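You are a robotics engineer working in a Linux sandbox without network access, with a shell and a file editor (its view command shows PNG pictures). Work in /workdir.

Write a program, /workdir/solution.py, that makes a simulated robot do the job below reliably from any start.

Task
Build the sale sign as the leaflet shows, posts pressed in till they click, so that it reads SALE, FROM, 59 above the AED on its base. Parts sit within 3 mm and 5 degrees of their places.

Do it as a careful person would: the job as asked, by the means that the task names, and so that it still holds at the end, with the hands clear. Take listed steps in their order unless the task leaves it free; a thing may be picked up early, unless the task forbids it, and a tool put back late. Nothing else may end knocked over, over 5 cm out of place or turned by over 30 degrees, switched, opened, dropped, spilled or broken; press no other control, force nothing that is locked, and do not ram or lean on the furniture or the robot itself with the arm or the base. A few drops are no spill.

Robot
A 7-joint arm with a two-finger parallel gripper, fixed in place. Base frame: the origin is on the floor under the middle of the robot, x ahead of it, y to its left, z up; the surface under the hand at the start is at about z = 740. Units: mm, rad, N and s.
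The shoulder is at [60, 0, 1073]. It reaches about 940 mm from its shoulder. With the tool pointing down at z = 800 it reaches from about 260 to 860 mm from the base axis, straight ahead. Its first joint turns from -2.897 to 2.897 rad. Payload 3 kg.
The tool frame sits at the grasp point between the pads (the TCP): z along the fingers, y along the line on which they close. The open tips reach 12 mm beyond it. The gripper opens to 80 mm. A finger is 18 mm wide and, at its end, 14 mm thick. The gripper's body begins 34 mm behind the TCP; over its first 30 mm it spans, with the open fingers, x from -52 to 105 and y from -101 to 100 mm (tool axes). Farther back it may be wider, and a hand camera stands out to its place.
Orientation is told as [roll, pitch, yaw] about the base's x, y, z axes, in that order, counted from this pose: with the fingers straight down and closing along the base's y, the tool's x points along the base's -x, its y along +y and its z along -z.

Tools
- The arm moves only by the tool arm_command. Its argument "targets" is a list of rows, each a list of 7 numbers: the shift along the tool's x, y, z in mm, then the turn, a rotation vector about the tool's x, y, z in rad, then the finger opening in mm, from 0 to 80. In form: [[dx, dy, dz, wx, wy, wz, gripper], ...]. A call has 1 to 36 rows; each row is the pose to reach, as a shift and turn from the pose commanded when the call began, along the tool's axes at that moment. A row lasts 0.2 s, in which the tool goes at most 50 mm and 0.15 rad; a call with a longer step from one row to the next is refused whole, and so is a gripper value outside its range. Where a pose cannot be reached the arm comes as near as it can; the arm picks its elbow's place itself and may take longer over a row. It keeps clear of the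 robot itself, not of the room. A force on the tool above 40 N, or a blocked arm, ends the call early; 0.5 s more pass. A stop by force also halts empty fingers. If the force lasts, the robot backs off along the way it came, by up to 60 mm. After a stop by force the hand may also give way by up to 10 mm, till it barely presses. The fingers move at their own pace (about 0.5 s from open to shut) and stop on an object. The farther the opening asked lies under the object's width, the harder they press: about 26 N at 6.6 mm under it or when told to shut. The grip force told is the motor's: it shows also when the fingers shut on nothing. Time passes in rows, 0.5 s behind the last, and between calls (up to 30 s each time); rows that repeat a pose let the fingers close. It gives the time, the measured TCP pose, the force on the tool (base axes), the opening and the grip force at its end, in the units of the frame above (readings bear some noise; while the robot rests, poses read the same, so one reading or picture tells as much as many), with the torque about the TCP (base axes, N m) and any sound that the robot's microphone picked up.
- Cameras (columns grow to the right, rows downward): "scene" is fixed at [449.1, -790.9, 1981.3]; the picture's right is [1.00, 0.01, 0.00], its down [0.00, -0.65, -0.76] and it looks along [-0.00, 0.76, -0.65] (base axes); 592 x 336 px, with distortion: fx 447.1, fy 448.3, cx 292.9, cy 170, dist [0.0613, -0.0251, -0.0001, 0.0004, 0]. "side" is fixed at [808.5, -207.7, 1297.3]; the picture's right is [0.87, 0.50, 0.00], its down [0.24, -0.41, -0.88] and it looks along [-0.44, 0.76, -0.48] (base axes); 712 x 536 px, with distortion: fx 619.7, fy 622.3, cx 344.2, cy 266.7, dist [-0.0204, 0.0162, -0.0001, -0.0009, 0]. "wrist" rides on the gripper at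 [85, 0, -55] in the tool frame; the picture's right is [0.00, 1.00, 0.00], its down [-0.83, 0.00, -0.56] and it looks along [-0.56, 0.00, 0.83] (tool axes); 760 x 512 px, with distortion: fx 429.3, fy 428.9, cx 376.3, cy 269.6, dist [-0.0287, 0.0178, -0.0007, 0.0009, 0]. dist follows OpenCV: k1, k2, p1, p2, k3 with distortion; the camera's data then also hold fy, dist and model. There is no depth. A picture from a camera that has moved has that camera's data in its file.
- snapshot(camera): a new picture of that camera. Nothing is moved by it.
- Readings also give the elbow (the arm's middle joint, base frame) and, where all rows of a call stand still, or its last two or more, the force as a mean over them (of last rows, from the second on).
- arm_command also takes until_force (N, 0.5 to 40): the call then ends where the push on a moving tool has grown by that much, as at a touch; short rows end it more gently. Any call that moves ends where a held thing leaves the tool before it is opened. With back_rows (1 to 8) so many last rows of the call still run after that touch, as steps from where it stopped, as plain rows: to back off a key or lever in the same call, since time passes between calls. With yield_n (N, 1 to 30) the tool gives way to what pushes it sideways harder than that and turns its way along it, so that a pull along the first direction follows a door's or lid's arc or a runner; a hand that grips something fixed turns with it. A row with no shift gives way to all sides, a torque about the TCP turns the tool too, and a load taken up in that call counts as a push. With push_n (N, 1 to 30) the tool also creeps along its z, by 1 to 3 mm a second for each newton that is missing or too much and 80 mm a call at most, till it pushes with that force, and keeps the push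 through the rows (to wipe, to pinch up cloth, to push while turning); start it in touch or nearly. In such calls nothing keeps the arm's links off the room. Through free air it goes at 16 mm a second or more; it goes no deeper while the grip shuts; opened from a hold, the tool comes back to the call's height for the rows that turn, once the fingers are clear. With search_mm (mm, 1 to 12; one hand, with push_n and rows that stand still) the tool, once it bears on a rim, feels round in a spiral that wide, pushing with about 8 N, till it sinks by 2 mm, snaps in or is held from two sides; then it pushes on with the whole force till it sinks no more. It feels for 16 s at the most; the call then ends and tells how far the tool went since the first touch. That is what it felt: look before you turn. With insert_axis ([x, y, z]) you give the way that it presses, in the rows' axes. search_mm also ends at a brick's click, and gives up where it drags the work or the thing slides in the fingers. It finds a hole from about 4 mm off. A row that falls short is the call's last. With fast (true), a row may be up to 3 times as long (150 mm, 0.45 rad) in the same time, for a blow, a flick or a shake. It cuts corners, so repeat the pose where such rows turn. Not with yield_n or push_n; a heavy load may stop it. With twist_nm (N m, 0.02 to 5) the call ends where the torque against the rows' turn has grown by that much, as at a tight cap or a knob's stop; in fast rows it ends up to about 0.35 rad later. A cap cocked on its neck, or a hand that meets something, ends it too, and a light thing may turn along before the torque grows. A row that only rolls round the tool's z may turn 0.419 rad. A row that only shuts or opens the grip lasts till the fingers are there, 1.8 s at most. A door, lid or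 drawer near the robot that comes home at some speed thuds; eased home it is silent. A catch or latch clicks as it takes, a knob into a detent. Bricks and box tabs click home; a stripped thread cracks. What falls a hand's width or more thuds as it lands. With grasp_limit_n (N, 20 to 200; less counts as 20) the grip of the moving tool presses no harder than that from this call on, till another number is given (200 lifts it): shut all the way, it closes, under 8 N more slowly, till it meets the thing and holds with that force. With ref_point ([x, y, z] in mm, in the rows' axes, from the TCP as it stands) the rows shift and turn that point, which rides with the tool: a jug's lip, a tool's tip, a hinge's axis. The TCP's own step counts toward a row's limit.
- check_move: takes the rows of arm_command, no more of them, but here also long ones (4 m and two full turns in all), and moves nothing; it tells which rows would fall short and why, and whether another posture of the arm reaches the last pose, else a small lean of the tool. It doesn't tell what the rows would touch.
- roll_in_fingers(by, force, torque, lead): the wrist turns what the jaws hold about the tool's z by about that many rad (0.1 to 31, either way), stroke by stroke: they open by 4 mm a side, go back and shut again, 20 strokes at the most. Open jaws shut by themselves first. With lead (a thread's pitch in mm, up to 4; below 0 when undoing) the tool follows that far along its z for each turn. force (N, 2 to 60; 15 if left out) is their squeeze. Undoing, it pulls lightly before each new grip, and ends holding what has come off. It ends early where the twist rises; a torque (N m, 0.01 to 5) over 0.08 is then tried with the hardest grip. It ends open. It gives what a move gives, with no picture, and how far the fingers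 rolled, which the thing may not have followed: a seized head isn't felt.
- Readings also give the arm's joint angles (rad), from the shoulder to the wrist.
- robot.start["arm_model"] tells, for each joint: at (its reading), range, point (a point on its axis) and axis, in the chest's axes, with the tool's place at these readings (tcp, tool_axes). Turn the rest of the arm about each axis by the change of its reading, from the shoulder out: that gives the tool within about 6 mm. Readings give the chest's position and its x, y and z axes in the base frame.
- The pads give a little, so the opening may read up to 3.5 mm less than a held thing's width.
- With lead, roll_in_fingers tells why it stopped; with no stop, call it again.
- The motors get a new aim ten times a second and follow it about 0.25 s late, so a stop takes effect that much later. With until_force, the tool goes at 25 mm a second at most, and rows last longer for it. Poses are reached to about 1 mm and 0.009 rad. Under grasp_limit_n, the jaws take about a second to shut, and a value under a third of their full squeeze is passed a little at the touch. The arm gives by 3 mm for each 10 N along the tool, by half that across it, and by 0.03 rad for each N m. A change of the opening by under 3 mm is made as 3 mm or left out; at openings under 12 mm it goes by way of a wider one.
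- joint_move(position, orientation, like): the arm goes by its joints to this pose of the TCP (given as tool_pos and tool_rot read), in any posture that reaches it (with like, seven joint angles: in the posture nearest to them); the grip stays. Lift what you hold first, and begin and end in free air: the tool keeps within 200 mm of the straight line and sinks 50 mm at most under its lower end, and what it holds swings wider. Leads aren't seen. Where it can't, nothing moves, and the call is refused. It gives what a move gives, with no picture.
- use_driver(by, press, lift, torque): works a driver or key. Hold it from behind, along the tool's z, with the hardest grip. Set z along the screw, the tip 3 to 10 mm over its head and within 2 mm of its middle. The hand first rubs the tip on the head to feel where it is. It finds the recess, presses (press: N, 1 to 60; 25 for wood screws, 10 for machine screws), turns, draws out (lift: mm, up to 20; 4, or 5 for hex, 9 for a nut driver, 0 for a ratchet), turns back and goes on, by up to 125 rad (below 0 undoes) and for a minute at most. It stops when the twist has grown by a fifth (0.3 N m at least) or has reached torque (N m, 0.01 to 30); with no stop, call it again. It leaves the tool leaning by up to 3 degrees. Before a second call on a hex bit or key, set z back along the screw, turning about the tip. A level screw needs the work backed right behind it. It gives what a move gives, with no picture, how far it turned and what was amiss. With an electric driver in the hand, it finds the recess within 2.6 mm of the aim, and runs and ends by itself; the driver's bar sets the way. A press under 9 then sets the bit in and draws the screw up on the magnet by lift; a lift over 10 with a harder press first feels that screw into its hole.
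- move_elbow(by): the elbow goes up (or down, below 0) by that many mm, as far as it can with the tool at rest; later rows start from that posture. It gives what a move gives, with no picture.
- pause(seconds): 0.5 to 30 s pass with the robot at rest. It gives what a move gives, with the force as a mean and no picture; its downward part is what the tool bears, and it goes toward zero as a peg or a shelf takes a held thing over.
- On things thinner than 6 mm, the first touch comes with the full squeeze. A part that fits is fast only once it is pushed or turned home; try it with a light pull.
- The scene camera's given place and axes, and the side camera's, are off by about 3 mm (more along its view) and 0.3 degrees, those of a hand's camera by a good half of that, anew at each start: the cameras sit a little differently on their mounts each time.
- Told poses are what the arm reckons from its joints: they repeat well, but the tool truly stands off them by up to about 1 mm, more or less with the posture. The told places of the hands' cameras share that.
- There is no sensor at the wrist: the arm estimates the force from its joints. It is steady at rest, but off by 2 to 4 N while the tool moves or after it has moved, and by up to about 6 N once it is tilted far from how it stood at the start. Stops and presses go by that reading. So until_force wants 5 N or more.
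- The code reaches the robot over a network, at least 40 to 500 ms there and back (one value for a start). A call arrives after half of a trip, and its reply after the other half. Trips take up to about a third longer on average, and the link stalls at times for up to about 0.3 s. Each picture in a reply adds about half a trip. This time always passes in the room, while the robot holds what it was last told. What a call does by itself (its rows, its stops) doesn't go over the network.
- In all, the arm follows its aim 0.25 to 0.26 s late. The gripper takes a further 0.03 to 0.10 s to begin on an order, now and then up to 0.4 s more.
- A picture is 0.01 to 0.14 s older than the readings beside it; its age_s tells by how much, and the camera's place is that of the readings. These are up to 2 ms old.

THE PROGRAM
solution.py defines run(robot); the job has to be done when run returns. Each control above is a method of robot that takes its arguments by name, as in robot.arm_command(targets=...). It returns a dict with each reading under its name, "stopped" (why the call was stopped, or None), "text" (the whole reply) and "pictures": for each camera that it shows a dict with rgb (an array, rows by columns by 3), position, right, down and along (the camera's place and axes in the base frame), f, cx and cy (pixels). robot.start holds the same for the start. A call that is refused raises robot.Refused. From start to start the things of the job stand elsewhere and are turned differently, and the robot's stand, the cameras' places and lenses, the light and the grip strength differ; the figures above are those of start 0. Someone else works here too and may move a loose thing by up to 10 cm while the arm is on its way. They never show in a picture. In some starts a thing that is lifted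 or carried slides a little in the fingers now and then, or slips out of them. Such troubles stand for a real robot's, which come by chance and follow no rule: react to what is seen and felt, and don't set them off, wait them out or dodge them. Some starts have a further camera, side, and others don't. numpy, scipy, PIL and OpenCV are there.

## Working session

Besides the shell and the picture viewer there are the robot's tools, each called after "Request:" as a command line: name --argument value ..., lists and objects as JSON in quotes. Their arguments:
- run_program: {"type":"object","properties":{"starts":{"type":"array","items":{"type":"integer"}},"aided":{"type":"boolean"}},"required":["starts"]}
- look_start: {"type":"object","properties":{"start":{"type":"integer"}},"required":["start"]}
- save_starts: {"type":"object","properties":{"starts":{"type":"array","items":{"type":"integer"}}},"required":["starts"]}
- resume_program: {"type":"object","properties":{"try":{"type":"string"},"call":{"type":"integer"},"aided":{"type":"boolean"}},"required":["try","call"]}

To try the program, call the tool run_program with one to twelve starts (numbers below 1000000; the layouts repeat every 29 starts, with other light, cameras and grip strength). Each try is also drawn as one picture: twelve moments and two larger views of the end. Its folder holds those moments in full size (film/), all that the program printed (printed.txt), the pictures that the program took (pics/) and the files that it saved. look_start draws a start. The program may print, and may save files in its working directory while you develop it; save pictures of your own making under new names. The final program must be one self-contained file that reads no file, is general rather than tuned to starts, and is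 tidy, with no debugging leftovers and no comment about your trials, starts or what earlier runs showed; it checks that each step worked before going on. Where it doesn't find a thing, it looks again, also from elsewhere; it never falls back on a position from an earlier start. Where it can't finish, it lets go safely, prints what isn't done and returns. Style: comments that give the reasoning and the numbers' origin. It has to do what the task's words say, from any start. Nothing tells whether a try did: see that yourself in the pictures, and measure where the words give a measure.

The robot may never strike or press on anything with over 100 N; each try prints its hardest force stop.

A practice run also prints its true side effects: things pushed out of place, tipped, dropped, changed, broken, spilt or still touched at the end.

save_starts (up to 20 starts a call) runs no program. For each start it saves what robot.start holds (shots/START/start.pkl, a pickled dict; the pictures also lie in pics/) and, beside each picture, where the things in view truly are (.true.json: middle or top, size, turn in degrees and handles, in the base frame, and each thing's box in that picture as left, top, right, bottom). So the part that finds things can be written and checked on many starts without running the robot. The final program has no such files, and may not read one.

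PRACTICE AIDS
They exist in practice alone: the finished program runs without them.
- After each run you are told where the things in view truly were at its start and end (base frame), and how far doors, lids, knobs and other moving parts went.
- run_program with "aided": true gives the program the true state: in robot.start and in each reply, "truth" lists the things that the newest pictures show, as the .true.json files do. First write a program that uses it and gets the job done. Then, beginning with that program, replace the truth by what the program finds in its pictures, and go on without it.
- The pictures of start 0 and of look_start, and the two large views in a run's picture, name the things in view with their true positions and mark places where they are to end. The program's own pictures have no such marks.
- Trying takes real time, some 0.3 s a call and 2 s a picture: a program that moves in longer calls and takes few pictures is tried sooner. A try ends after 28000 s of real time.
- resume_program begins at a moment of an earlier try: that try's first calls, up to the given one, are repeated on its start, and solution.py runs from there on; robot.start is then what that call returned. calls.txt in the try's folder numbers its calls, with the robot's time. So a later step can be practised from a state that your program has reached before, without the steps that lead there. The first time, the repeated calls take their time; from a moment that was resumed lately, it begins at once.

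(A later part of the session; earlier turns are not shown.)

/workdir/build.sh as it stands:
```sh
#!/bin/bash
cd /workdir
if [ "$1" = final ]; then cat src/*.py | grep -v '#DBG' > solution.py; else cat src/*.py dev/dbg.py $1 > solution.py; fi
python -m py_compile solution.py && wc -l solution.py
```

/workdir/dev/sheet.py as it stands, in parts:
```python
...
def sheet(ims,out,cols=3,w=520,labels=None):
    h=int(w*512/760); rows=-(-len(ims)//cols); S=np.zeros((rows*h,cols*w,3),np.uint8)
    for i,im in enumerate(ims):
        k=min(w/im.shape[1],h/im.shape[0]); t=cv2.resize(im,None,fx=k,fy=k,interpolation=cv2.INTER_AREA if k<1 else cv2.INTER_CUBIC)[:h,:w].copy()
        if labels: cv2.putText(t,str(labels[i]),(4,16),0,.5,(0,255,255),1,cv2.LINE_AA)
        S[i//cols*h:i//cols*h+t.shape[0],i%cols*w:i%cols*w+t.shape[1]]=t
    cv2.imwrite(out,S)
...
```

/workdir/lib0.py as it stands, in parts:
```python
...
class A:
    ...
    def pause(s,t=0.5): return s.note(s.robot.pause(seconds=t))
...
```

Request:
run_program --starts '[64,65,66,67,68,69,70,71,72,73,74,75]'

```text
start 64: the program ran to its end; ended at 472 s after 265 calls; force stops 0; side effects: none; picture: runs/030_start64/film.png
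truly, at the start (base frame, mm): sign base middle [369.0, 413.0, 757.0], turned -108.0 degrees; number nine card middle [111.0, 781.0, 798.0], turned -16.0 degrees; number five card middle [274.0, 735.0, 798.0], turned -16.0 degrees; red word strip middle [168.0, 635.0, 768.0], turned -16.0 degrees; white word strip middle [185.0, 692.0, 773.0], turned -16.0 degrees; black top bar middle [523.0, 216.0, 748.0], turned 64.0 degrees; long post middle [641.0, 492.0, 862.0], turned -32.0 degrees; short post middle [590.0, 524.0, 809.0], turned -32.0 degrees; long post middle [691.0, 461.0, 862.0], turned -32.0 degrees; post holder middle [641.0, 492.0, 754.0], turned -32.0 degrees
truly, at the end (base frame, mm): sign base middle [369.0, 413.0, 757.0], turned -108.0 degrees; number nine card middle [357.0, 374.0, 824.0], turned -108.0 degrees; number five card middle [383.0, 452.0, 824.0], turned -108.0 degrees; red word strip middle [369.0, 414.0, 894.0], turned -108.0 degrees; white word strip middle [186.0, 692.0, 773.0], turned -15.0 degrees; black top bar middle [523.0, 216.0, 748.0], turned 64.0 degrees; long post middle [394.0, 491.0, 868.0], turned 72.0 degrees; short post middle [369.0, 413.0, 814.0], turned 72.0 degrees; long post middle [345.0, 335.0, 868.0], turned -107.0 degrees; number three card middle [193.0, 758.0, 798.0], turned -16.0 degrees; card rack middle [176.0, 698.0, 751.0], turned -16.0 degrees; sign kit carton middle [382.0, 1047.0, 780.0], turned -49.0 degrees
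The 5 has shifted in the fingers, so it is set down and taken anew.
Trying again: a move ended early (stopped in row 5: the force on the tool changed by as much as was asked; the commanded pose now lies on the row's line, as far along as the tool got).
Cannot go on: the arm keeps meeting something.
Not in place: SALE, top bar.

start 65: the program ran to its end; ended at 501 s after 229 calls; force stops 0; side effects: none; picture: runs/030_start65/film.png
truly, at the start (base frame, mm): sign base middle [436.0, 387.0, 757.0], turned -127.0 degrees; number nine card middle [276.0, 711.0, 798.0], turned -20.0 degrees; number five card middle [436.0, 653.0, 798.0], turned -20.0 degrees; red word strip middle [322.0, 561.0, 768.0], turned -20.0 degrees; white word strip middle [343.0, 618.0, 773.0], turned -20.0 degrees; black top bar middle [676.0, 261.0, 748.0], turned -49.0 degrees; long post middle [749.0, 346.0, 862.0], turned -21.0 degrees; short post middle [693.0, 367.0, 809.0], turned -21.0 degrees; long post middle [805.0, 324.0, 862.0], turned -21.0 degrees
truly, at the end (base frame, mm): sign base middle [436.0, 387.0, 757.0], turned -127.0 degrees; number nine card middle [411.0, 355.0, 824.0], turned -127.0 degrees; number five card middle [461.0, 420.0, 824.0], turned -127.0 degrees; red word strip middle [436.0, 388.0, 894.0], turned -127.0 degrees; white word strip middle [436.0, 388.0, 939.0], turned -128.0 degrees; black top bar middle [437.0, 388.0, 974.0], turned -127.0 degrees; long post middle [485.0, 452.0, 868.0], turned -127.0 degrees; short post middle [436.0, 387.0, 814.0], turned 53.0 degrees; long post middle [386.0, 323.0, 868.0], turned -127.0 degrees; number three card middle [356.0, 683.0, 798.0], turned -20.0 degrees; card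 rack middle [335.0, 625.0, 751.0], turned -20.0 degrees
The sign is built.

start 66: the program ran to its end; ended at 440 s after 257 calls; force stops 0; side effects: none; picture: runs/030_start66/film.png
truly, at the start (base frame, mm): sign base middle [435.0, 482.0, 757.0], turned 109.0 degrees; number nine card middle [159.0, 843.0, 798.0], turned -34.0 degrees; number five card middle [301.0, 748.0, 798.0], turned -34.0 degrees; red word strip middle [169.0, 686.0, 768.0], turned -34.0 degrees; white word strip middle [202.0, 736.0, 773.0], turned -34.0 degrees; black top bar middle [569.0, 591.0, 748.0], turned -52.0 degrees; long post middle [663.0, 370.0, 862.0], turned -49.0 degrees; short post middle [624.0, 416.0, 809.0], turned -49.0 degrees; long post middle [702.0, 325.0, 862.0], turned -49.0 degrees; card rack middle [195.0, 744.0, 751.0], turned -34.0 degrees; number three card middle [230.0, 796.0, 798.0], turned -34.0 degrees; post holder middle [663.0, 370.0, 754.0], turned -49.0 degrees
truly, at the end (base frame, mm): sign base middle [435.0, 482.0, 757.0], turned 108.0 degrees; number nine card middle [422.0, 521.0, 824.0], turned 109.0 degrees; number five card middle [448.0, 444.0, 824.0], turned 108.0 degrees; red word strip middle [435.0, 482.0, 894.0], turned 108.0 degrees; white word strip middle [435.0, 482.0, 939.0], turned 108.0 degrees; black top bar middle [435.0, 482.0, 974.0], turned -71.0 degrees; long post middle [461.0, 405.0, 868.0], turned 108.0 degrees; short post middle [435.0, 482.0, 814.0], turned -72.0 degrees; long post middle [409.0, 560.0, 868.0], turned 108.0 degrees; sale sign leaflet middle [720.0, 733.0, 873.0], turned -52.0 degrees; post holder middle [663.0, 370.0, 754.0], turned -49.0 degrees
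The sign is built.

start 67: the program ran to its end; ended at 406 s after 245 calls; force stops 0; side effects: none; picture: runs/030_start67/film.png
truly, at the start (base frame, mm): sign base middle [416.0, 340.0, 757.0], turned -54.0 degrees; number nine card middle [313.0, 830.0, 798.0], turned -38.0 degrees; number five card middle [447.0, 726.0, 798.0], turned -38.0 degrees; red word strip middle [312.0, 673.0, 768.0], turned -38.0 degrees; white word strip middle [348.0, 720.0, 773.0], turned -38.0 degrees; black top bar middle [530.0, 486.0, 748.0], turned -66.0 degrees; long post middle [663.0, 291.0, 862.0], turned -35.0 degrees; short post middle [614.0, 326.0, 809.0], turned -35.0 degrees; long post middle [711.0, 256.0, 862.0], turned -35.0 degrees
truly, at the end (base frame, mm): sign base middle [416.0, 340.0, 757.0], turned -54.0 degrees; number nine card middle [440.0, 306.0, 824.0], turned -54.0 degrees; number five card middle [392.0, 374.0, 824.0], turned -54.0 degrees; red word strip middle [416.0, 340.0, 894.0], turned -54.0 degrees; white word strip middle [417.0, 340.0, 939.0], turned -54.0 degrees; black top bar middle [417.0, 340.0, 974.0], turned 126.0 degrees; long post middle [369.0, 406.0, 868.0], turned 126.0 degrees; short post middle [416.0, 340.0, 814.0], turned 126.0 degrees; long post middle [464.0, 274.0, 868.0], turned -54.0 degrees
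Cannot go on: the card rack cannot be slid back.
The sign is built.

start 68: the program ran to its end; ended at 482 s after 267 calls; force stops 0; side effects: none; picture: runs/030_start68/film.png
truly, at the start (base frame, mm): sign base middle [393.0, 442.0, 757.0], turned -145.0 degrees; number nine card middle [279.0, 773.0, 798.0], turned -61.0 degrees; number five card middle [362.0, 625.0, 798.0], turned -61.0 degrees; red word strip middle [217.0, 629.0, 768.0], turned -61.0 degrees; white word strip middle [269.0, 658.0, 773.0], turned -61.0 degrees; black top bar middle [524.0, 278.0, 748.0], turned 118.0 degrees; long post middle [662.0, 402.0, 862.0], turned -40.0 degrees; short post middle [616.0, 440.0, 809.0], turned -40.0 degrees; long post middle [708.0, 364.0, 862.0], turned -40.0 degrees; card rack middle [266.0, 668.0, 751.0], turned -61.0 degrees
truly, at the end (base frame, mm): sign base middle [393.0, 442.0, 757.0], turned -145.0 degrees; number nine card middle [359.0, 419.0, 824.0], turned -145.0 degrees; number five card middle [426.0, 465.0, 824.0], turned -145.0 degrees; red word strip middle [392.0, 442.0, 894.0], turned -145.0 degrees; white word strip middle [392.0, 442.0, 939.0], turned -145.0 degrees; black top bar middle [392.0, 442.0, 974.0], turned -145.0 degrees; long post middle [460.0, 489.0, 868.0], turned -145.0 degrees; short post middle [393.0, 442.0, 814.0], turned 35.0 degrees; long post middle [326.0, 396.0, 868.0], turned -145.0 degrees; number three card middle [321.0, 699.0, 798.0], turned -61.0 degrees; card rack middle [266.0, 668.0, 751.0], turned -61.0 degrees
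Trying again: the second long post slipped out of the fingers.
The sign is built.

start 69: the program ran to its end; ended at 417 s after 245 calls; force stops 0; side effects: none; picture: runs/030_start69/film.png
truly, at the start (base frame, mm): sign base middle [505.0, 512.0, 757.0], turned 75.0 degrees; number nine card middle [220.0, 736.0, 798.0], turned -46.0 degrees; number five card middle [338.0, 613.0, 798.0], turned -46.0 degrees; red word strip middle [195.0, 581.0, 768.0], turned -46.0 degrees; white word strip middle [239.0, 622.0, 773.0], turned -46.0 degrees; black top bar middle [544.0, 209.0, 748.0], turned 126.0 degrees; long post middle [640.0, 309.0, 862.0], turned -33.0 degrees; short post middle [590.0, 342.0, 809.0], turned -33.0 degrees; long post middle [690.0, 276.0, 862.0], turned -33.0 degrees; number three card middle [279.0, 675.0, 798.0], turned -46.0 degrees; card rack middle [234.0, 631.0, 751.0], turned -46.0 degrees; post holder middle [640.0, 309.0, 754.0], turned -33.0 degrees
truly, at the end (base frame, mm): sign base middle [506.0, 512.0, 757.0], turned 75.0 degrees; number nine card middle [516.0, 552.0, 824.0], turned 75.0 degrees; number five card middle [495.0, 472.0, 824.0], turned 75.0 degrees; red word strip middle [506.0, 513.0, 894.0], turned 75.0 degrees; white word strip middle [505.0, 512.0, 939.0], turned 75.0 degrees; black top bar middle [506.0, 512.0, 974.0], turned -104.0 degrees; long post middle [485.0, 433.0, 868.0], turned 75.0 degrees; short post middle [506.0, 512.0, 814.0], turned -104.0 degrees; long post middle [526.0, 591.0, 868.0], turned 75.0 degrees; sale sign leaflet middle [812.0, 606.0, 873.0], turned -46.0 degrees; post holder middle [640.0, 309.0, 754.0], turned -33.0 degrees
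Trying again: the top bar slipped out of the fingers.
The sign is built.

start 70: the program ran to its end; ended at 369 s after 229 calls; force stops 0; side effects: none; picture: runs/030_start70/film.png
truly, at the start (base frame, mm): sign base middle [426.0, 486.0, 757.0], turned 26.0 degrees; number nine card middle [293.0, 792.0, 798.0], turned -63.0 degrees; number five card middle [370.0, 640.0, 798.0], turned -63.0 degrees; red word strip middle [224.0, 650.0, 768.0], turned -63.0 degrees; white word strip middle [278.0, 677.0, 773.0], turned -63.0 degrees; black top bar middle [571.0, 123.0, 748.0], turned -68.0 degrees; long post middle [624.0, 378.0, 862.0], turned -12.0 degrees; short post middle [565.0, 390.0, 809.0], turned -12.0 degrees; long post middle [683.0, 366.0, 862.0], turned -12.0 degrees; post holder middle [624.0, 378.0, 754.0], turned -12.0 degrees
truly, at the end (base frame, mm): sign base middle [426.0, 486.0, 757.0], turned 26.0 degrees; number nine card middle [462.0, 504.0, 824.0], turned 26.0 degrees; number five card middle [390.0, 468.0, 824.0], turned 27.0 degrees; red word strip middle [426.0, 486.0, 894.0], turned 26.0 degrees; white word strip middle [425.0, 486.0, 939.0], turned 27.0 degrees; black top bar middle [426.0, 486.0, 974.0], turned -154.0 degrees; long post middle [353.0, 450.0, 868.0], turned 26.0 degrees; short post middle [426.0, 486.0, 814.0], turned -154.0 degrees; long post middle [499.0, 522.0, 868.0], turned 27.0 degrees; post holder middle [624.0, 378.0, 754.0], turned -12.0 degrees; sale sign leaflet middle [736.0, 572.0, 873.0], turned -50.0 degrees
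The sign is built.

start 71: the program ran to its end; ended at 594 s after 299 calls; force stops 0; side effects: none; picture: runs/030_start71/film.png
truly, at the start (base frame, mm): sign base middle [449.0, 393.0, 757.0], turned -55.0 degrees; number nine card middle [386.0, 805.0, 798.0], turned -68.0 degrees; number five card middle [449.0, 647.0, 798.0], turned -68.0 degrees; red word strip middle [305.0, 670.0, 768.0], turned -68.0 degrees; white word strip middle [360.0, 692.0, 773.0], turned -68.0 degrees; black top bar middle [731.0, 519.0, 748.0], turned 119.0 degrees; long post middle [646.0, 428.0, 862.0], turned -63.0 degrees; short post middle [619.0, 481.0, 809.0], turned -63.0 degrees; long post middle [673.0, 374.0, 862.0], turned -63.0 degrees
truly, at the end (base frame, mm): sign base middle [449.0, 393.0, 757.0], turned -55.0 degrees; number nine card middle [473.0, 359.0, 824.0], turned -55.0 degrees; number five card middle [425.0, 426.0, 824.0], turned -55.0 degrees; red word strip middle [449.0, 393.0, 894.0], turned -55.0 degrees; white word strip middle [449.0, 392.0, 939.0], turned -55.0 degrees; black top bar middle [450.0, 392.0, 974.0], turned 125.0 degrees; long post middle [496.0, 326.0, 868.0], turned -55.0 degrees; short post middle [449.0, 393.0, 814.0], turned -55.0 degrees; long post middle [402.0, 459.0, 868.0], turned 126.0 degrees
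The FROM has shifted in the fingers, so it is set down and taken anew.
The sign is built.

start 72: the program ran to its end; ended at 407 s after 240 calls; force stops 0; side effects: none; picture: runs/030_start72/film.png
truly, at the start (base frame, mm): sign base middle [400.0, 472.0, 757.0], turned -127.0 degrees; number nine card middle [285.0, 775.0, 798.0], turned -58.0 degrees; number five card middle [375.0, 630.0, 798.0], turned -58.0 degrees; red word strip middle [229.0, 628.0, 768.0], turned -58.0 degrees; white word strip middle [280.0, 660.0, 773.0], turned -58.0 degrees; black top bar middle [590.0, 597.0, 748.0], turned 119.0 degrees; long post middle [689.0, 302.0, 862.0], turned -24.0 degrees; short post middle [634.0, 326.0, 809.0], turned -24.0 degrees; long post middle [744.0, 277.0, 862.0], turned -24.0 degrees; number three card middle [330.0, 703.0, 798.0], turned -58.0 degrees; card rack middle [277.0, 670.0, 751.0], turned -58.0 degrees
truly, at the end (base frame, mm): sign base middle [400.0, 472.0, 757.0], turned -127.0 degrees; number nine card middle [375.0, 438.0, 824.0], turned -126.0 degrees; number five card middle [424.0, 505.0, 824.0], turned -127.0 degrees; red word strip middle [400.0, 471.0, 894.0], turned -127.0 degrees; white word strip middle [399.0, 472.0, 939.0], turned -127.0 degrees; black top bar middle [399.0, 472.0, 974.0], turned 54.0 degrees; long post middle [351.0, 406.0, 868.0], turned -127.0 degrees; short post middle [400.0, 472.0, 814.0], turned -126.0 degrees; long post middle [448.0, 537.0, 868.0], turned -126.0 degrees; number three card middle [330.0, 703.0, 798.0], turned -58.0 degrees; card rack middle [277.0, 670.0, 751.0], turned -58.0 degrees
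The sign is built.

start 73: the program ran to its end; ended at 1097 s after 679 calls; force stops 0; side effects: none; picture: runs/030_start73/film.png
truly, at the start (base frame, mm): sign base middle [529.0, 409.0, 757.0], turned -99.0 degrees; number nine card middle [234.0, 632.0, 798.0], turned -28.0 degrees; number five card middle [384.0, 551.0, 798.0], turned -28.0 degrees; red word strip middle [258.0, 477.0, 768.0], turned -28.0 degrees; white word strip middle [287.0, 529.0, 773.0], turned -28.0 degrees; black top bar middle [548.0, 176.0, 748.0], turned 18.0 degrees; long post middle [752.0, 300.0, 862.0], turned -26.0 degrees; short post middle [698.0, 327.0, 809.0], turned -26.0 degrees; long post middle [806.0, 274.0, 862.0], turned -26.0 degrees; post holder middle [752.0, 300.0, 754.0], turned -26.0 degrees
truly, at the end (base frame, mm): sign base middle [529.0, 409.0, 757.0], turned -99.0 degrees; number nine card middle [523.0, 368.0, 824.0], turned -99.0 degrees; number five card middle [536.0, 450.0, 824.0], turned -99.0 degrees; red word strip middle [530.0, 410.0, 894.0], turned -99.0 degrees; white word strip middle [529.0, 409.0, 939.0], turned -99.0 degrees; black top bar middle [529.0, 409.0, 974.0], turned -99.0 degrees; long post middle [516.0, 329.0, 868.0], turned 81.0 degrees; short post middle [529.0, 409.0, 814.0], turned -99.0 degrees; long post middle [542.0, 490.0, 868.0], turned 81.0 degrees; number three card middle [306.0, 589.0, 798.0], turned -29.0 degrees; card rack middle [278.0, 538.0, 751.0], turned -29.0 degrees
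The FROM has shifted in the fingers, so it is set down and taken anew.
Trying again: a move ended early (stopped in row 2: the force on the tool changed by as much as was asked; the commanded pose now lies on the row's line, as far along as the tool got).
Trying again: a move ended early (stopped in row 3: the force on the tool changed by as much as was asked; the commanded pose now lies on the row's line, as far along as the tool got).
Trying again: a move ended early (stopped in row 2: the force on the tool changed by as much as was asked; the commanded pose now lies on the row's line, as far along as the tool got).
Trying again: the FROM slipped out of the fingers.
Trying again: the FROM is not where it was.
The sign is built.

start 74: the program ran to its end; ended at 428 s after 251 calls; force stops 0; side effects: none; picture: runs/030_start74/film.png
truly, at the start (base frame, mm): sign base middle [422.0, 580.0, 757.0], turned 45.0 degrees; number nine card middle [121.0, 864.0, 798.0], turned -60.0 degrees; number five card middle [205.0, 716.0, 798.0], turned -60.0 degrees; red word strip middle [59.0, 719.0, 768.0], turned -60.0 degrees; white word strip middle [111.0, 749.0, 773.0], turned -60.0 degrees; black top bar middle [489.0, 383.0, 748.0], turned 20.0 degrees; long post middle [633.0, 518.0, 862.0], turned -25.0 degrees; short post middle [579.0, 544.0, 809.0], turned -25.0 degrees; long post middle [687.0, 493.0, 862.0], turned -25.0 degrees
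truly, at the end (base frame, mm): sign base middle [422.0, 580.0, 757.0], turned 45.0 degrees; number nine card middle [452.0, 609.0, 824.0], turned 45.0 degrees; number five card middle [393.0, 551.0, 824.0], turned 45.0 degrees; red word strip middle [423.0, 580.0, 894.0], turned 45.0 degrees; white word strip middle [423.0, 580.0, 939.0], turned 45.0 degrees; black top bar middle [422.0, 580.0, 974.0], turned -136.0 degrees; long post middle [364.0, 523.0, 868.0], turned -135.0 degrees; short post middle [422.0, 580.0, 814.0], turned -135.0 degrees; long post middle [481.0, 637.0, 868.0], turned 45.0 degrees; post holder middle [633.0, 518.0, 754.0], turned -25.0 degrees; sale sign leaflet middle [717.0, 733.0, 873.0], turned -36.0 degrees
The sign is built.

start 75: the program ran to its end; ended at 1005 s after 484 calls; force stops 0; side effects: none; picture: runs/030_start75/film.png
truly, at the start (base frame, mm): sign base middle [453.0, 475.0, 757.0], turned 85.0 degrees; number nine card middle [271.0, 791.0, 798.0], turned -37.0 degrees; number five card middle [406.0, 687.0, 798.0], turned -37.0 degrees; red word strip middle [271.0, 634.0, 768.0], turned -37.0 degrees; white word strip middle [307.0, 681.0, 773.0], turned -37.0 degrees; black top bar middle [409.0, 208.0, 748.0], turned 83.0 degrees; long post middle [731.0, 409.0, 862.0], turned -23.0 degrees; short post middle [676.0, 433.0, 809.0], turned -23.0 degrees; long post middle [786.0, 385.0, 862.0], turned -23.0 degrees; card rack middle [301.0, 689.0, 751.0], turned -37.0 degrees; number three card middle [339.0, 739.0, 798.0], turned -37.0 degrees
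truly, at the end (base frame, mm): sign base middle [453.0, 475.0, 757.0], turned 85.0 degrees; number nine card middle [457.0, 516.0, 824.0], turned 84.0 degrees; number five card middle [449.0, 433.0, 824.0], turned 85.0 degrees; red word strip middle [452.0, 475.0, 894.0], turned 84.0 degrees; white word strip middle [452.0, 475.0, 939.0], turned 84.0 degrees; black top bar middle [453.0, 474.0, 974.0], turned -95.0 degrees; long post middle [445.0, 393.0, 868.0], turned 85.0 degrees; short post middle [453.0, 475.0, 814.0], turned -96.0 degrees; long post middle [460.0, 556.0, 868.0], turned -96.0 degrees; sale sign leaflet middle [734.0, 684.0, 873.0], turned -47.0 degrees; post holder middle [731.0, 409.0, 754.0], turned -23.0 degrees
Trying again: the 5 slipped out of the fingers.
Trying again: the 5 is not where it was.
Trying again: the fingers missed the 5.
The 9 has shifted in the fingers, so it is set down and taken anew.
The sign is built.
```

```bash
cd /workdir; ls runs/030_start64 runs/030_start64/pics | head -90 | tr '\n' ' '; echo; tail -60 runs/030_start64/calls.txt | cut -c1-220
```

```text
runs/030_start64: calls.txt film film.png pics printed.txt solution.py  runs/030_start64/pics: 000_scene.json 000_scene.png 000_side.json 000_side.png 000_wrist.json 000_wrist.png 001_wrist.json 001_wrist.png 006_wrist.json 006_wrist.png 009_wrist.json 009_wrist.png 013_wrist.json 013_wrist.png 016_wrist.json 016_wrist.png 020_wrist.json 020_wrist.png 025_wrist.json 025_wrist.png 029_wrist.json 029_wrist.png 033_wrist.json 033_wrist.png 036_wrist.json 036_wrist.png 041_wrist.json 041_wrist.png 048_wrist.json 048_wrist.png 050_wrist.json 050_wrist.png 054_wrist.json 054_wrist.png 060_wrist.json 060_wrist.png 062_wrist.json 062_wrist.png 065_wrist.json 065_wrist.png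 075_wrist.json 075_wrist.png 078_wrist.json 078_wrist.png 081_wrist.json 081_wrist.png 087_wrist.json 087_wrist.png 089_wrist.json 089_wrist.png 100_wrist.json 100_wrist.png 102_wrist.json 102_wrist.png 106_wrist.json 106_wrist.png 112_wrist.json 112_wrist.png 114_wrist.json 114_wrist.png 116_wrist.json 116_wrist.png 118_wrist.json 118_wrist.png 130_wrist.json 130_wrist.png 132_wrist.json 132_wrist.png 135_wrist.json 135_wrist.png 142_wrist.json 142_wrist.png 146_wrist.json 146_wrist.png 149_wrist.json 149_wrist.png 154_wrist.json 154_wrist.png 156_wrist.json 156_wrist.png 158_wrist.json 
206 366.8 s snapshot
207 369.8 s joint_move
208 371.0 s pause
209 371.2 s snapshot
210 374.0 s joint_move
211 377.9 s arm_command
212 379.1 s arm_command
213 380.5 s joint_move
214 381.7 s pause
215 381.9 s snapshot
216 385.6 s joint_move
217 386.8 s pause
218 387.0 s snapshot
219 390.6 s joint_move
220 394.4 s arm_command
221 395.8 s arm_command
222 397.2 s joint_move
223 398.4 s pause
224 398.6 s snapshot
225 402.2 s joint_move
226 403.4 s pause
227 403.6 s snapshot
228 406.3 s joint_move
229 410.1 s arm_command
230 411.6 s arm_command
231 413.7 s joint_move
232 414.9 s pause
233 415.2 s snapshot
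234 418.8 s joint_move
235 419.9 s pause
236 420.2 s snapshot
237 423.0 s joint_move
238 426.8 s arm_command
239 427.8 s arm_command
240 429.2 s joint_move
241 430.4 s pause
242 430.7 s snapshot
243 433.4 s joint_move
244 434.6 s pause
245 434.9 s snapshot
246 438.3 s joint_move
247 442.1 s arm_command
248 443.7 s arm_command
249 445.4 s joint_move
250 447.2 s joint_move
251 450.9 s arm_command
252 451.1 s snapshot
253 452.7 s arm_command
254 453.9 s joint_move
255 456.6 s arm_command
256 456.9 s snapshot
257 458.4 s arm_command
258 458.6 s snapshot
259 459.9 s arm_command
260 460.1 s snapshot
261 462.5 s arm_command
262 464.4 s arm_command
263 465.7 s arm_command
264 466.8 s arm_command
265 472.3 s arm_command
```

View /workdir/runs/030_start64/film.png

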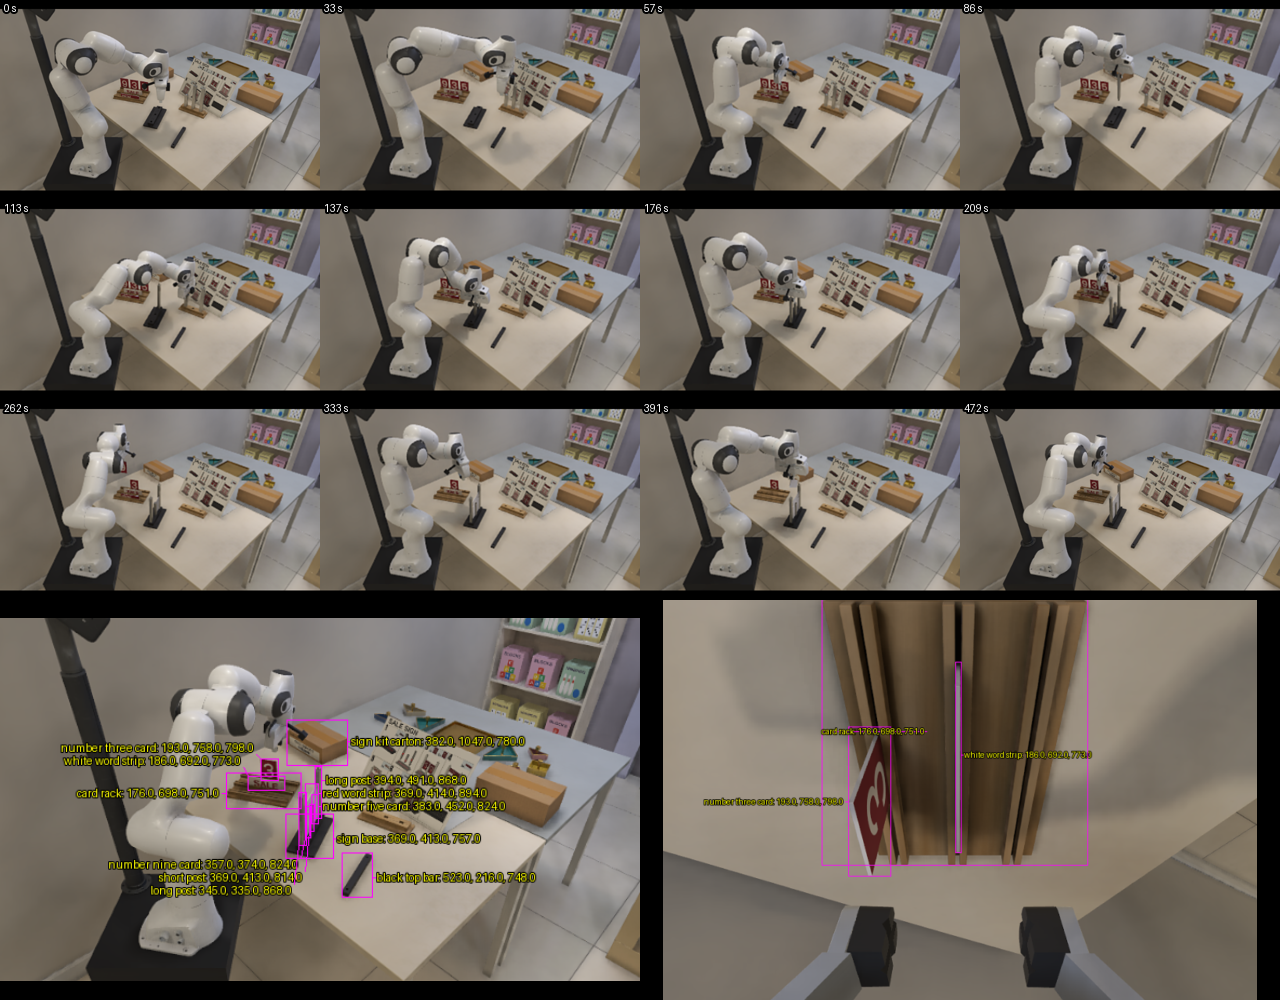

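```bash
cd /workdir; ./build.sh; cat dev/sum.sh; cat dev/pair.py | head -30
```

```text
2318 solution.py
#!/bin/bash
# key lines of the logs of a run
for d in /workdir/runs/$(printf %03d $1)_start${2:-*}; do echo "--- $(basename $d)"; grep -E "FORCED|TROUBLE|GIVEUP|SLIPPED| lies | slide |rss|opening|found again| plan (table|card|post)" $d/log.txt | cut -c1-${3:-130}; done
from load import *
ims=[];lab=[]
for a in sys.argv[3:]:
    r,s,i=map(int,a.split(':')); v,S=restore(kept(r,s)[i]); ims.append(draw(v,S.things(but=[S.leaflet]),S.things(),2 if int(sys.argv[2])>760 else 1)); lab.append(a)
sheet(ims,'/workdir/v/sheet.png',int(sys.argv[1]),int(sys.argv[2]),lab)
```

Request:
run_program --starts '[64,67,73]' --aided true

```text
start 64: the program ran to its end; ended at 1009 s after 517 calls; force stops 0; side effects: none; picture: runs/031_start64/film.png
truly, at the start (base frame, mm): sign base middle [369.0, 413.0, 757.0], turned -108.0 degrees; number nine card middle [111.0, 781.0, 798.0], turned -16.0 degrees; number five card middle [274.0, 735.0, 798.0], turned -16.0 degrees; red word strip middle [168.0, 635.0, 768.0], turned -16.0 degrees; white word strip middle [185.0, 692.0, 773.0], turned -16.0 degrees; black top bar middle [523.0, 216.0, 748.0], turned 64.0 degrees; long post middle [641.0, 492.0, 862.0], turned -32.0 degrees; short post middle [590.0, 524.0, 809.0], turned -32.0 degrees; long post middle [691.0, 461.0, 862.0], turned -32.0 degrees; post holder middle [641.0, 492.0, 754.0], turned -32.0 degrees
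truly, at the end (base frame, mm): sign base middle [369.0, 412.0, 757.0], turned -108.0 degrees; number nine card middle [357.0, 373.0, 824.0], turned -107.0 degrees; number five card middle [381.0, 451.0, 824.0], turned -108.0 degrees; red word strip middle [369.0, 412.0, 894.0], turned -108.0 degrees; white word strip middle [369.0, 411.0, 939.0], turned -108.0 degrees; black top bar middle [369.0, 411.0, 974.0], turned -107.0 degrees; long post middle [394.0, 490.0, 868.0], turned 73.0 degrees; short post middle [369.0, 412.0, 814.0], turned 73.0 degrees; long post middle [345.0, 334.0, 868.0], turned -107.0 degrees; number three card middle [193.0, 761.0, 798.0], turned -16.0 degrees; card rack middle [177.0, 701.0, 751.0], turned -16.0 degrees
Trying again: the 5 slipped out of the fingers.
The 9 has shifted in the fingers, so it is set down and taken anew.
The FROM has shifted in the fingers, so it is set down and taken anew.
Trying again: the SALE is not where it was.
The SALE has shifted in the fingers, so it is set down and taken anew.
Trying again: the top bar slipped out of the fingers.
The sign is built.

start 67: the program ran to its end; ended at 426 s after 260 calls; force stops 0; side effects: none; picture: runs/031_start67/film.png
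truly, at the start (base frame, mm): sign base middle [416.0, 340.0, 757.0], turned -54.0 degrees; number nine card middle [313.0, 830.0, 798.0], turned -38.0 degrees; number five card middle [447.0, 726.0, 798.0], turned -38.0 degrees; red word strip middle [312.0, 673.0, 768.0], turned -38.0 degrees; white word strip middle [348.0, 720.0, 773.0], turned -38.0 degrees; black top bar middle [530.0, 486.0, 748.0], turned -66.0 degrees; long post middle [663.0, 291.0, 862.0], turned -35.0 degrees; short post middle [614.0, 326.0, 809.0], turned -35.0 degrees; long post middle [711.0, 256.0, 862.0], turned -35.0 degrees
truly, at the end (base frame, mm): sign base middle [416.0, 340.0, 757.0], turned -54.0 degrees; number nine card middle [440.0, 306.0, 824.0], turned -54.0 degrees; number five card middle [393.0, 373.0, 824.0], turned -55.0 degrees; red word strip middle [417.0, 340.0, 894.0], turned -54.0 degrees; white word strip middle [417.0, 340.0, 939.0], turned -54.0 degrees; black top bar middle [416.0, 340.0, 974.0], turned 126.0 degrees; long post middle [369.0, 406.0, 868.0], turned 126.0 degrees; short post middle [416.0, 340.0, 814.0], turned 126.0 degrees; long post middle [464.0, 274.0, 868.0], turned -54.0 degrees
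The sign is built.

start 73: the program ran to its end; ended at 679 s after 377 calls; force stops 0; side effects: none; picture: runs/031_start73/film.png
truly, at the start (base frame, mm): sign base middle [529.0, 409.0, 757.0], turned -99.0 degrees; number nine card middle [234.0, 632.0, 798.0], turned -28.0 degrees; number five card middle [384.0, 551.0, 798.0], turned -28.0 degrees; red word strip middle [258.0, 477.0, 768.0], turned -28.0 degrees; white word strip middle [287.0, 529.0, 773.0], turned -28.0 degrees; black top bar middle [548.0, 176.0, 748.0], turned 18.0 degrees; long post middle [752.0, 300.0, 862.0], turned -26.0 degrees; short post middle [698.0, 327.0, 809.0], turned -26.0 degrees; long post middle [806.0, 274.0, 862.0], turned -26.0 degrees; post holder middle [752.0, 300.0, 754.0], turned -26.0 degrees
truly, at the end (base frame, mm): sign base middle [529.0, 409.0, 757.0], turned -99.0 degrees; number nine card middle [523.0, 370.0, 824.0], turned -99.0 degrees; number five card middle [536.0, 450.0, 824.0], turned -99.0 degrees; red word strip middle [529.0, 409.0, 894.0], turned -99.0 degrees; white word strip middle [529.0, 409.0, 939.0], turned -99.0 degrees; black top bar middle [529.0, 409.0, 974.0], turned -99.0 degrees; long post middle [516.0, 329.0, 868.0], turned 81.0 degrees; short post middle [529.0, 409.0, 814.0], turned -99.0 degrees; long post middle [542.0, 490.0, 868.0], turned -99.0 degrees; number three card middle [310.0, 592.0, 798.0], turned -28.0 degrees; card rack middle [280.0, 537.0, 751.0], turned -28.0 degrees
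The first long post has shifted in the fingers, so it is set down and taken anew.
Trying again: the second long post slipped out of the fingers.
Trying again: the FROM is not where it was.
Trying again: the top bar is not where it was.
Not in place: first long post.
```

```bash
cd /workdir; sed -n 190,213p runs/030_start64/calls.txt; cat > solution.py <<'EOF'
import numpy as np
def show(r): print({k:r[k] for k in ('time_s','tool_pos','tool_rot','contact_force','torque','opening','joint angles','stopped')})
def run(robot):
    show(robot.start); print(robot.start['text'])
    show(robot.pause(seconds=1))
    robot.snapshot(camera='wrist'); robot.snapshot(camera='scene')
    for i in range(4):
        show(robot.arm_command(targets=[[0,0,-5,0,0,0,0]]))
EOF
```

```text
190 341.0 s joint_move
191 344.2 s joint_move
192 345.4 s pause
193 345.6 s snapshot
194 349.9 s arm_command
195 350.1 s snapshot
196 351.4 s arm_command
197 353.7 s arm_command
198 353.9 s snapshot
199 355.6 s arm_command
200 357.3 s joint_move
201 359.0 s joint_move
202 362.8 s arm_command
203 363.9 s arm_command
204 365.3 s joint_move
205 366.6 s pause
206 366.8 s snapshot
207 369.8 s joint_move
208 371.0 s pause
209 371.2 s snapshot
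210 374.0 s joint_move
211 377.9 s arm_command
212 379.1 s arm_command
213 380.5 s joint_move
```

Request:
resume_program --try "030_start64" --call 211

```text
start 64: the program ran to its end; ended at 384 s after 7 calls; force stops 0; side effects: sign sale is still touched; picture: runs/032_start64/film.png
truly, at the start (base frame, mm): sign base middle [369.0, 413.0, 757.0], turned -108.0 degrees; number nine card middle [111.0, 781.0, 798.0], turned -16.0 degrees; number five card middle [274.0, 735.0, 798.0], turned -16.0 degrees; red word strip middle [168.0, 635.0, 768.0], turned -16.0 degrees; white word strip middle [185.0, 692.0, 773.0], turned -16.0 degrees; black top bar middle [523.0, 216.0, 748.0], turned 64.0 degrees; long post middle [641.0, 492.0, 862.0], turned -32.0 degrees; short post middle [590.0, 524.0, 809.0], turned -32.0 degrees; long post middle [691.0, 461.0, 862.0], turned -32.0 degrees; post holder middle [641.0, 492.0, 754.0], turned -32.0 degrees
truly, at the end (base frame, mm): sign base middle [369.0, 413.0, 757.0], turned -108.0 degrees; number nine card middle [357.0, 374.0, 824.0], turned -108.0 degrees; number five card middle [383.0, 452.0, 824.0], turned -108.0 degrees; red word strip middle [369.0, 414.0, 894.0], turned -108.0 degrees; white word strip middle [362.0, 393.0, 993.0], turned -108.0 degrees; black top bar middle [523.0, 216.0, 748.0], turned 64.0 degrees; long post middle [394.0, 491.0, 868.0], turned 72.0 degrees; short post middle [369.0, 413.0, 814.0], turned 72.0 degrees; long post middle [345.0, 335.0, 868.0], turned -107.0 degrees; post holder middle [640.0, 492.0, 754.0], turned -32.0 degrees
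{'time_s': 377.9, 'tool_pos': [351.0, 358.4, 1036.7], 'tool_rot': [0.002, 0.0, 1.26], 'contact_force': [-0.9, 0.0, 1.8], 'torque': [-0.1, -0.09, 0.02], 'opening': 1.9, 'joint angles': [0.904, -0.215, -0.016, 2.403, -0.002, 0.953, -0.37], 'stopped': "stopped in row 5: the force on the tool changed by as much as was asked; the commanded pose now lies on the row's line, as far along as the tool got"}
time_s: 377.9
tool_pos: [351.0, 358.4, 1036.7]
tool_rot: [0.002, 0.0, 1.26]
contact_force: [-0.9, 0.0, 1.8]
torque: [-0.1, -0.09, 0.02]
opening: 1.9
finger_force: 24.2
joint angles: [0.904, -0.215, -0.016, 2.403, -0.002, 0.953, -0.37]
elbow: [69.1, 10.1, 1399.1]
joints allow a turn about the tool's z of: [2.443, -3.316]
chest position: [0.2, -0.0, 1073.1]
chest axes: [[1.0, 0.0, 0.0], [0.0, 1.0, 0.0], [0.0, 0.0, 1.0]]
stopped in row 5: the force on the tool changed by as much as was asked; the commanded pose now lies on the row's line, as far along as the tool got
{'time_s': 379.6, 'tool_pos': [350.2, 358.4, 1036.7], 'tool_rot': [0.002, 0.0, 1.26], 'contact_force': [-0.3, 0.3, 1.7], 'torque': [-0.1, -0.09, -0.03], 'opening': 1.9, 'joint angles': [0.904, -0.216, -0.014, 2.405, -0.003, 0.953, -0.368], 'stopped': None}
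{'time_s': 381.1, 'tool_pos': [350.2, 358.5, 1041.6], 'tool_rot': [0.002, 0.0, 1.26], 'contact_force': [-1.1, 1.1, 0.8], 'torque': [-0.2, -0.12, -0.08], 'opening': 1.9, 'joint angles': [0.904, -0.223, -0.014, 2.398, -0.003, 0.967, -0.368], 'stopped': None}
{'time_s': 382.0, 'tool_pos': [350.2, 358.4, 1046.8], 'tool_rot': [0.002, 0.002, 1.26], 'contact_force': [-0.9, 0.0, 0.1], 'torque': [0.0, -0.14, -0.09], 'opening': 1.9, 'joint angles': [0.904, -0.229, -0.014, 2.391, -0.002, 0.981, -0.368], 'stopped': None}
{'time_s': 382.9, 'tool_pos': [350.2, 358.3, 1051.5], 'tool_rot': [0.002, 0.0, 1.26], 'contact_force': [-0.6, 0.6, 0.1], 'torque': [-0.06, -0.07, -0.12], 'opening': 1.9, 'joint angles': [0.902, -0.236, -0.012, 2.384, -0.002, 0.993, -0.368], 'stopped': None}
{'time_s': 383.8, 'tool_pos': [350.2, 358.4, 1056.3], 'tool_rot': [0.002, 0.0, 1.26], 'contact_force': [-0.6, 0.2, -0.2], 'torque': [-0.12, 0.09, -0.2], 'opening': 1.9, 'joint angles': [0.902, -0.241, -0.012, 2.377, -0.002, 1.007, -0.368], 'stopped': None}
```

```bash
cd /workdir; ls runs/032_start64/pics; python - <<'EOF'
import cv2,numpy as np,glob
a=[cv2.imread(f'runs/030_start64/pics/{n}_wrist.png') for n in ('193','195','198','206','209')]
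a.append(cv2.imread(sorted(glob.glob('runs/032_start64/pics/*_wrist.png'))[-1]))
a=[cv2.resize(x,(600,404)) for x in a]
cv2.imwrite('v/sheet.png',np.vstack([np.hstack(a[i:i+2]) for i in (0,2,4)]))
EOF
```

```text
249_wrist.json
249_wrist.png
250_scene.json
250_scene.png[ WARN:0@0.009] global loadsave.cpp:275 findDecoder imread_('runs/030_start64/pics/193_wrist.png'): can't open/read file: check file path/integrity
[ WARN:0@0.022] global loadsave.cpp:275 findDecoder imread_('runs/030_start64/pics/198_wrist.png'): can't open/read file: check file path/integrity
[ WARN:0@0.022] global loadsave.cpp:275 findDecoder imread_('runs/030_start64/pics/206_wrist.png'): can't open/read file: check file path/integrity
[ WARN:0@0.022] global loadsave.cpp:275 findDecoder imread_('runs/030_start64/pics/209_wrist.png'): can't open/read file: check file path/integrity
Traceback (most recent call last):
  File "<stdin>", line 4, in <module>
cv2.error: OpenCV(4.12.0) /io/opencv/modules/imgproc/src/resize.cpp:4208: error: (-215:Assertion failed) !ssize.empty() in function 'resize'
```

View /workdir/v/sheet.png

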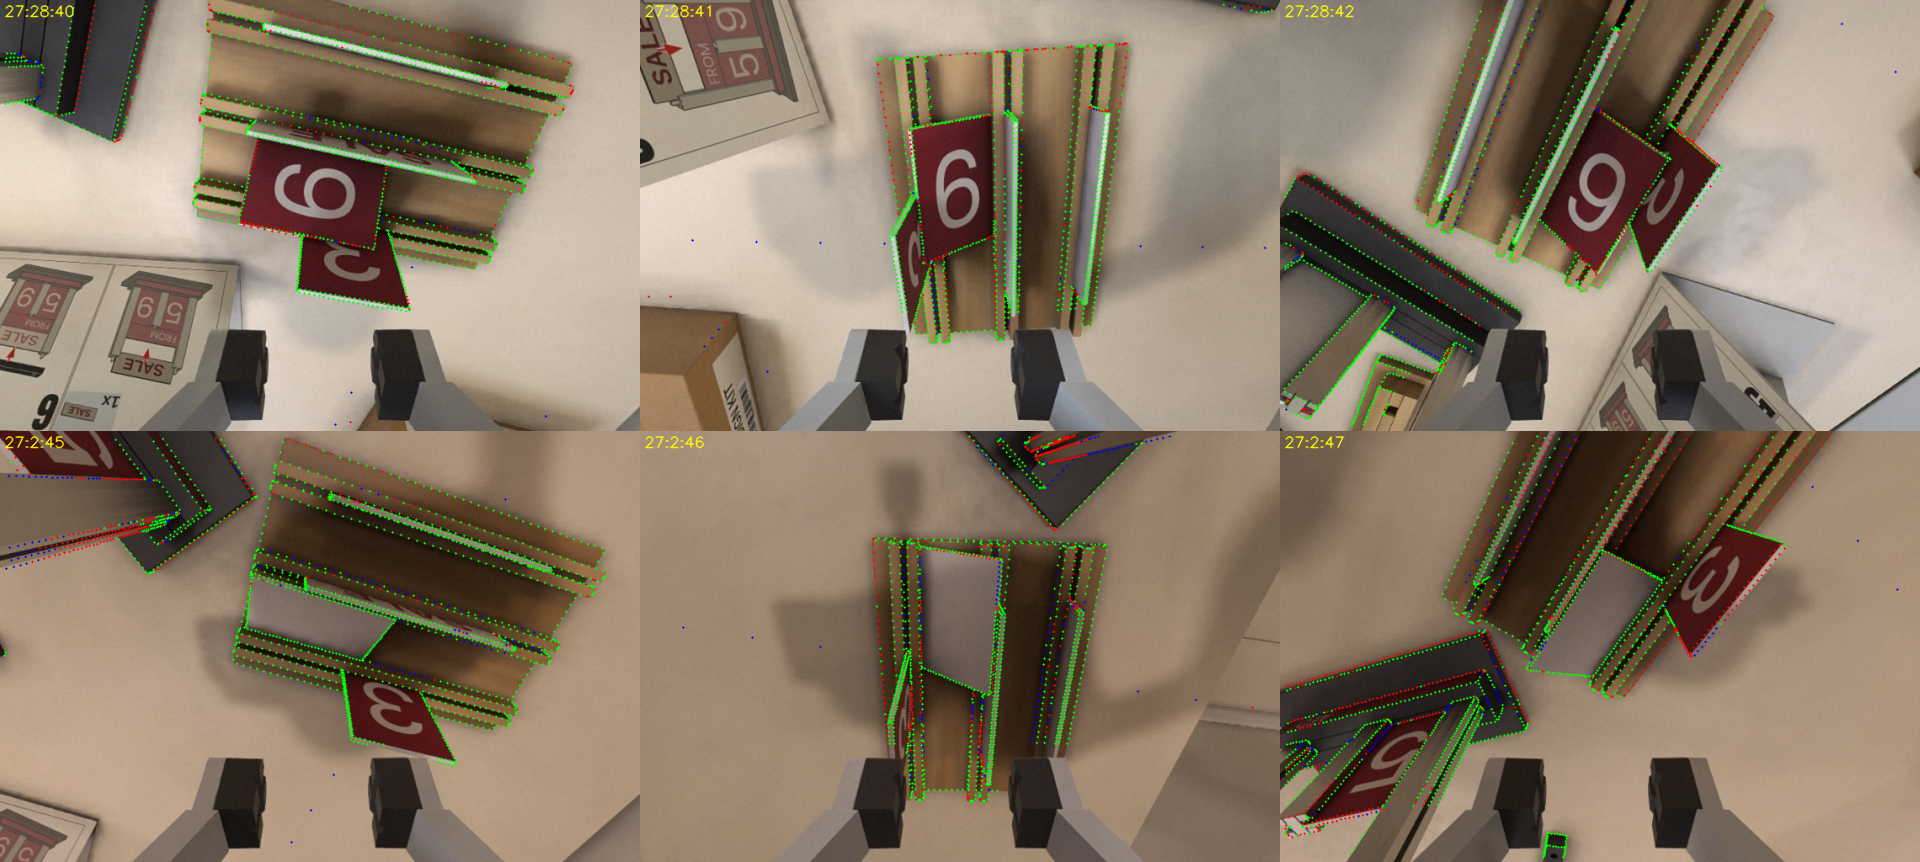

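```bash
cd /workdir; ls runs/030_start64/pics/*png | tail -22 | xargs -n1 basename | tr '\n' ' '; python - <<'EOF'
import cv2,numpy as np,glob
fs=sorted(glob.glob('runs/030_start64/pics/*_wrist.png'))
calls=[l.split() for l in open('runs/030_start64/calls.txt')]
snaps=[int(c[0]) for c in calls if c[-1]=='snapshot']
m=dict(zip(snaps,fs[1:])); print(len(snaps),len(fs))
a=[cv2.imread(m[n]) for n in (193,195,198,206,209)]
a.append(cv2.imread(sorted(glob.glob('runs/032_start64/pics/*_wrist.png'))[-1]))
a=[cv2.resize(x,(600,404)) for x in a]
cv2.imwrite('v/sheet.png',np.vstack([np.hstack(a[i:i+2]) for i in (0,2,4)]))
EOF
```

```text
205_wrist.png 210_wrist.png 212_wrist.png 214_wrist.png 222_wrist.png 226_wrist.png 228_wrist.png 232_wrist.png 240_wrist.png 244_wrist.png 250_wrist.png 253_wrist.png 260_wrist.png 263_wrist.png 270_wrist.png 273_wrist.png 279_wrist.png 283_wrist.png 290_wrist.png 295_wrist.png 297_wrist.png 299_wrist.png 70 71
```

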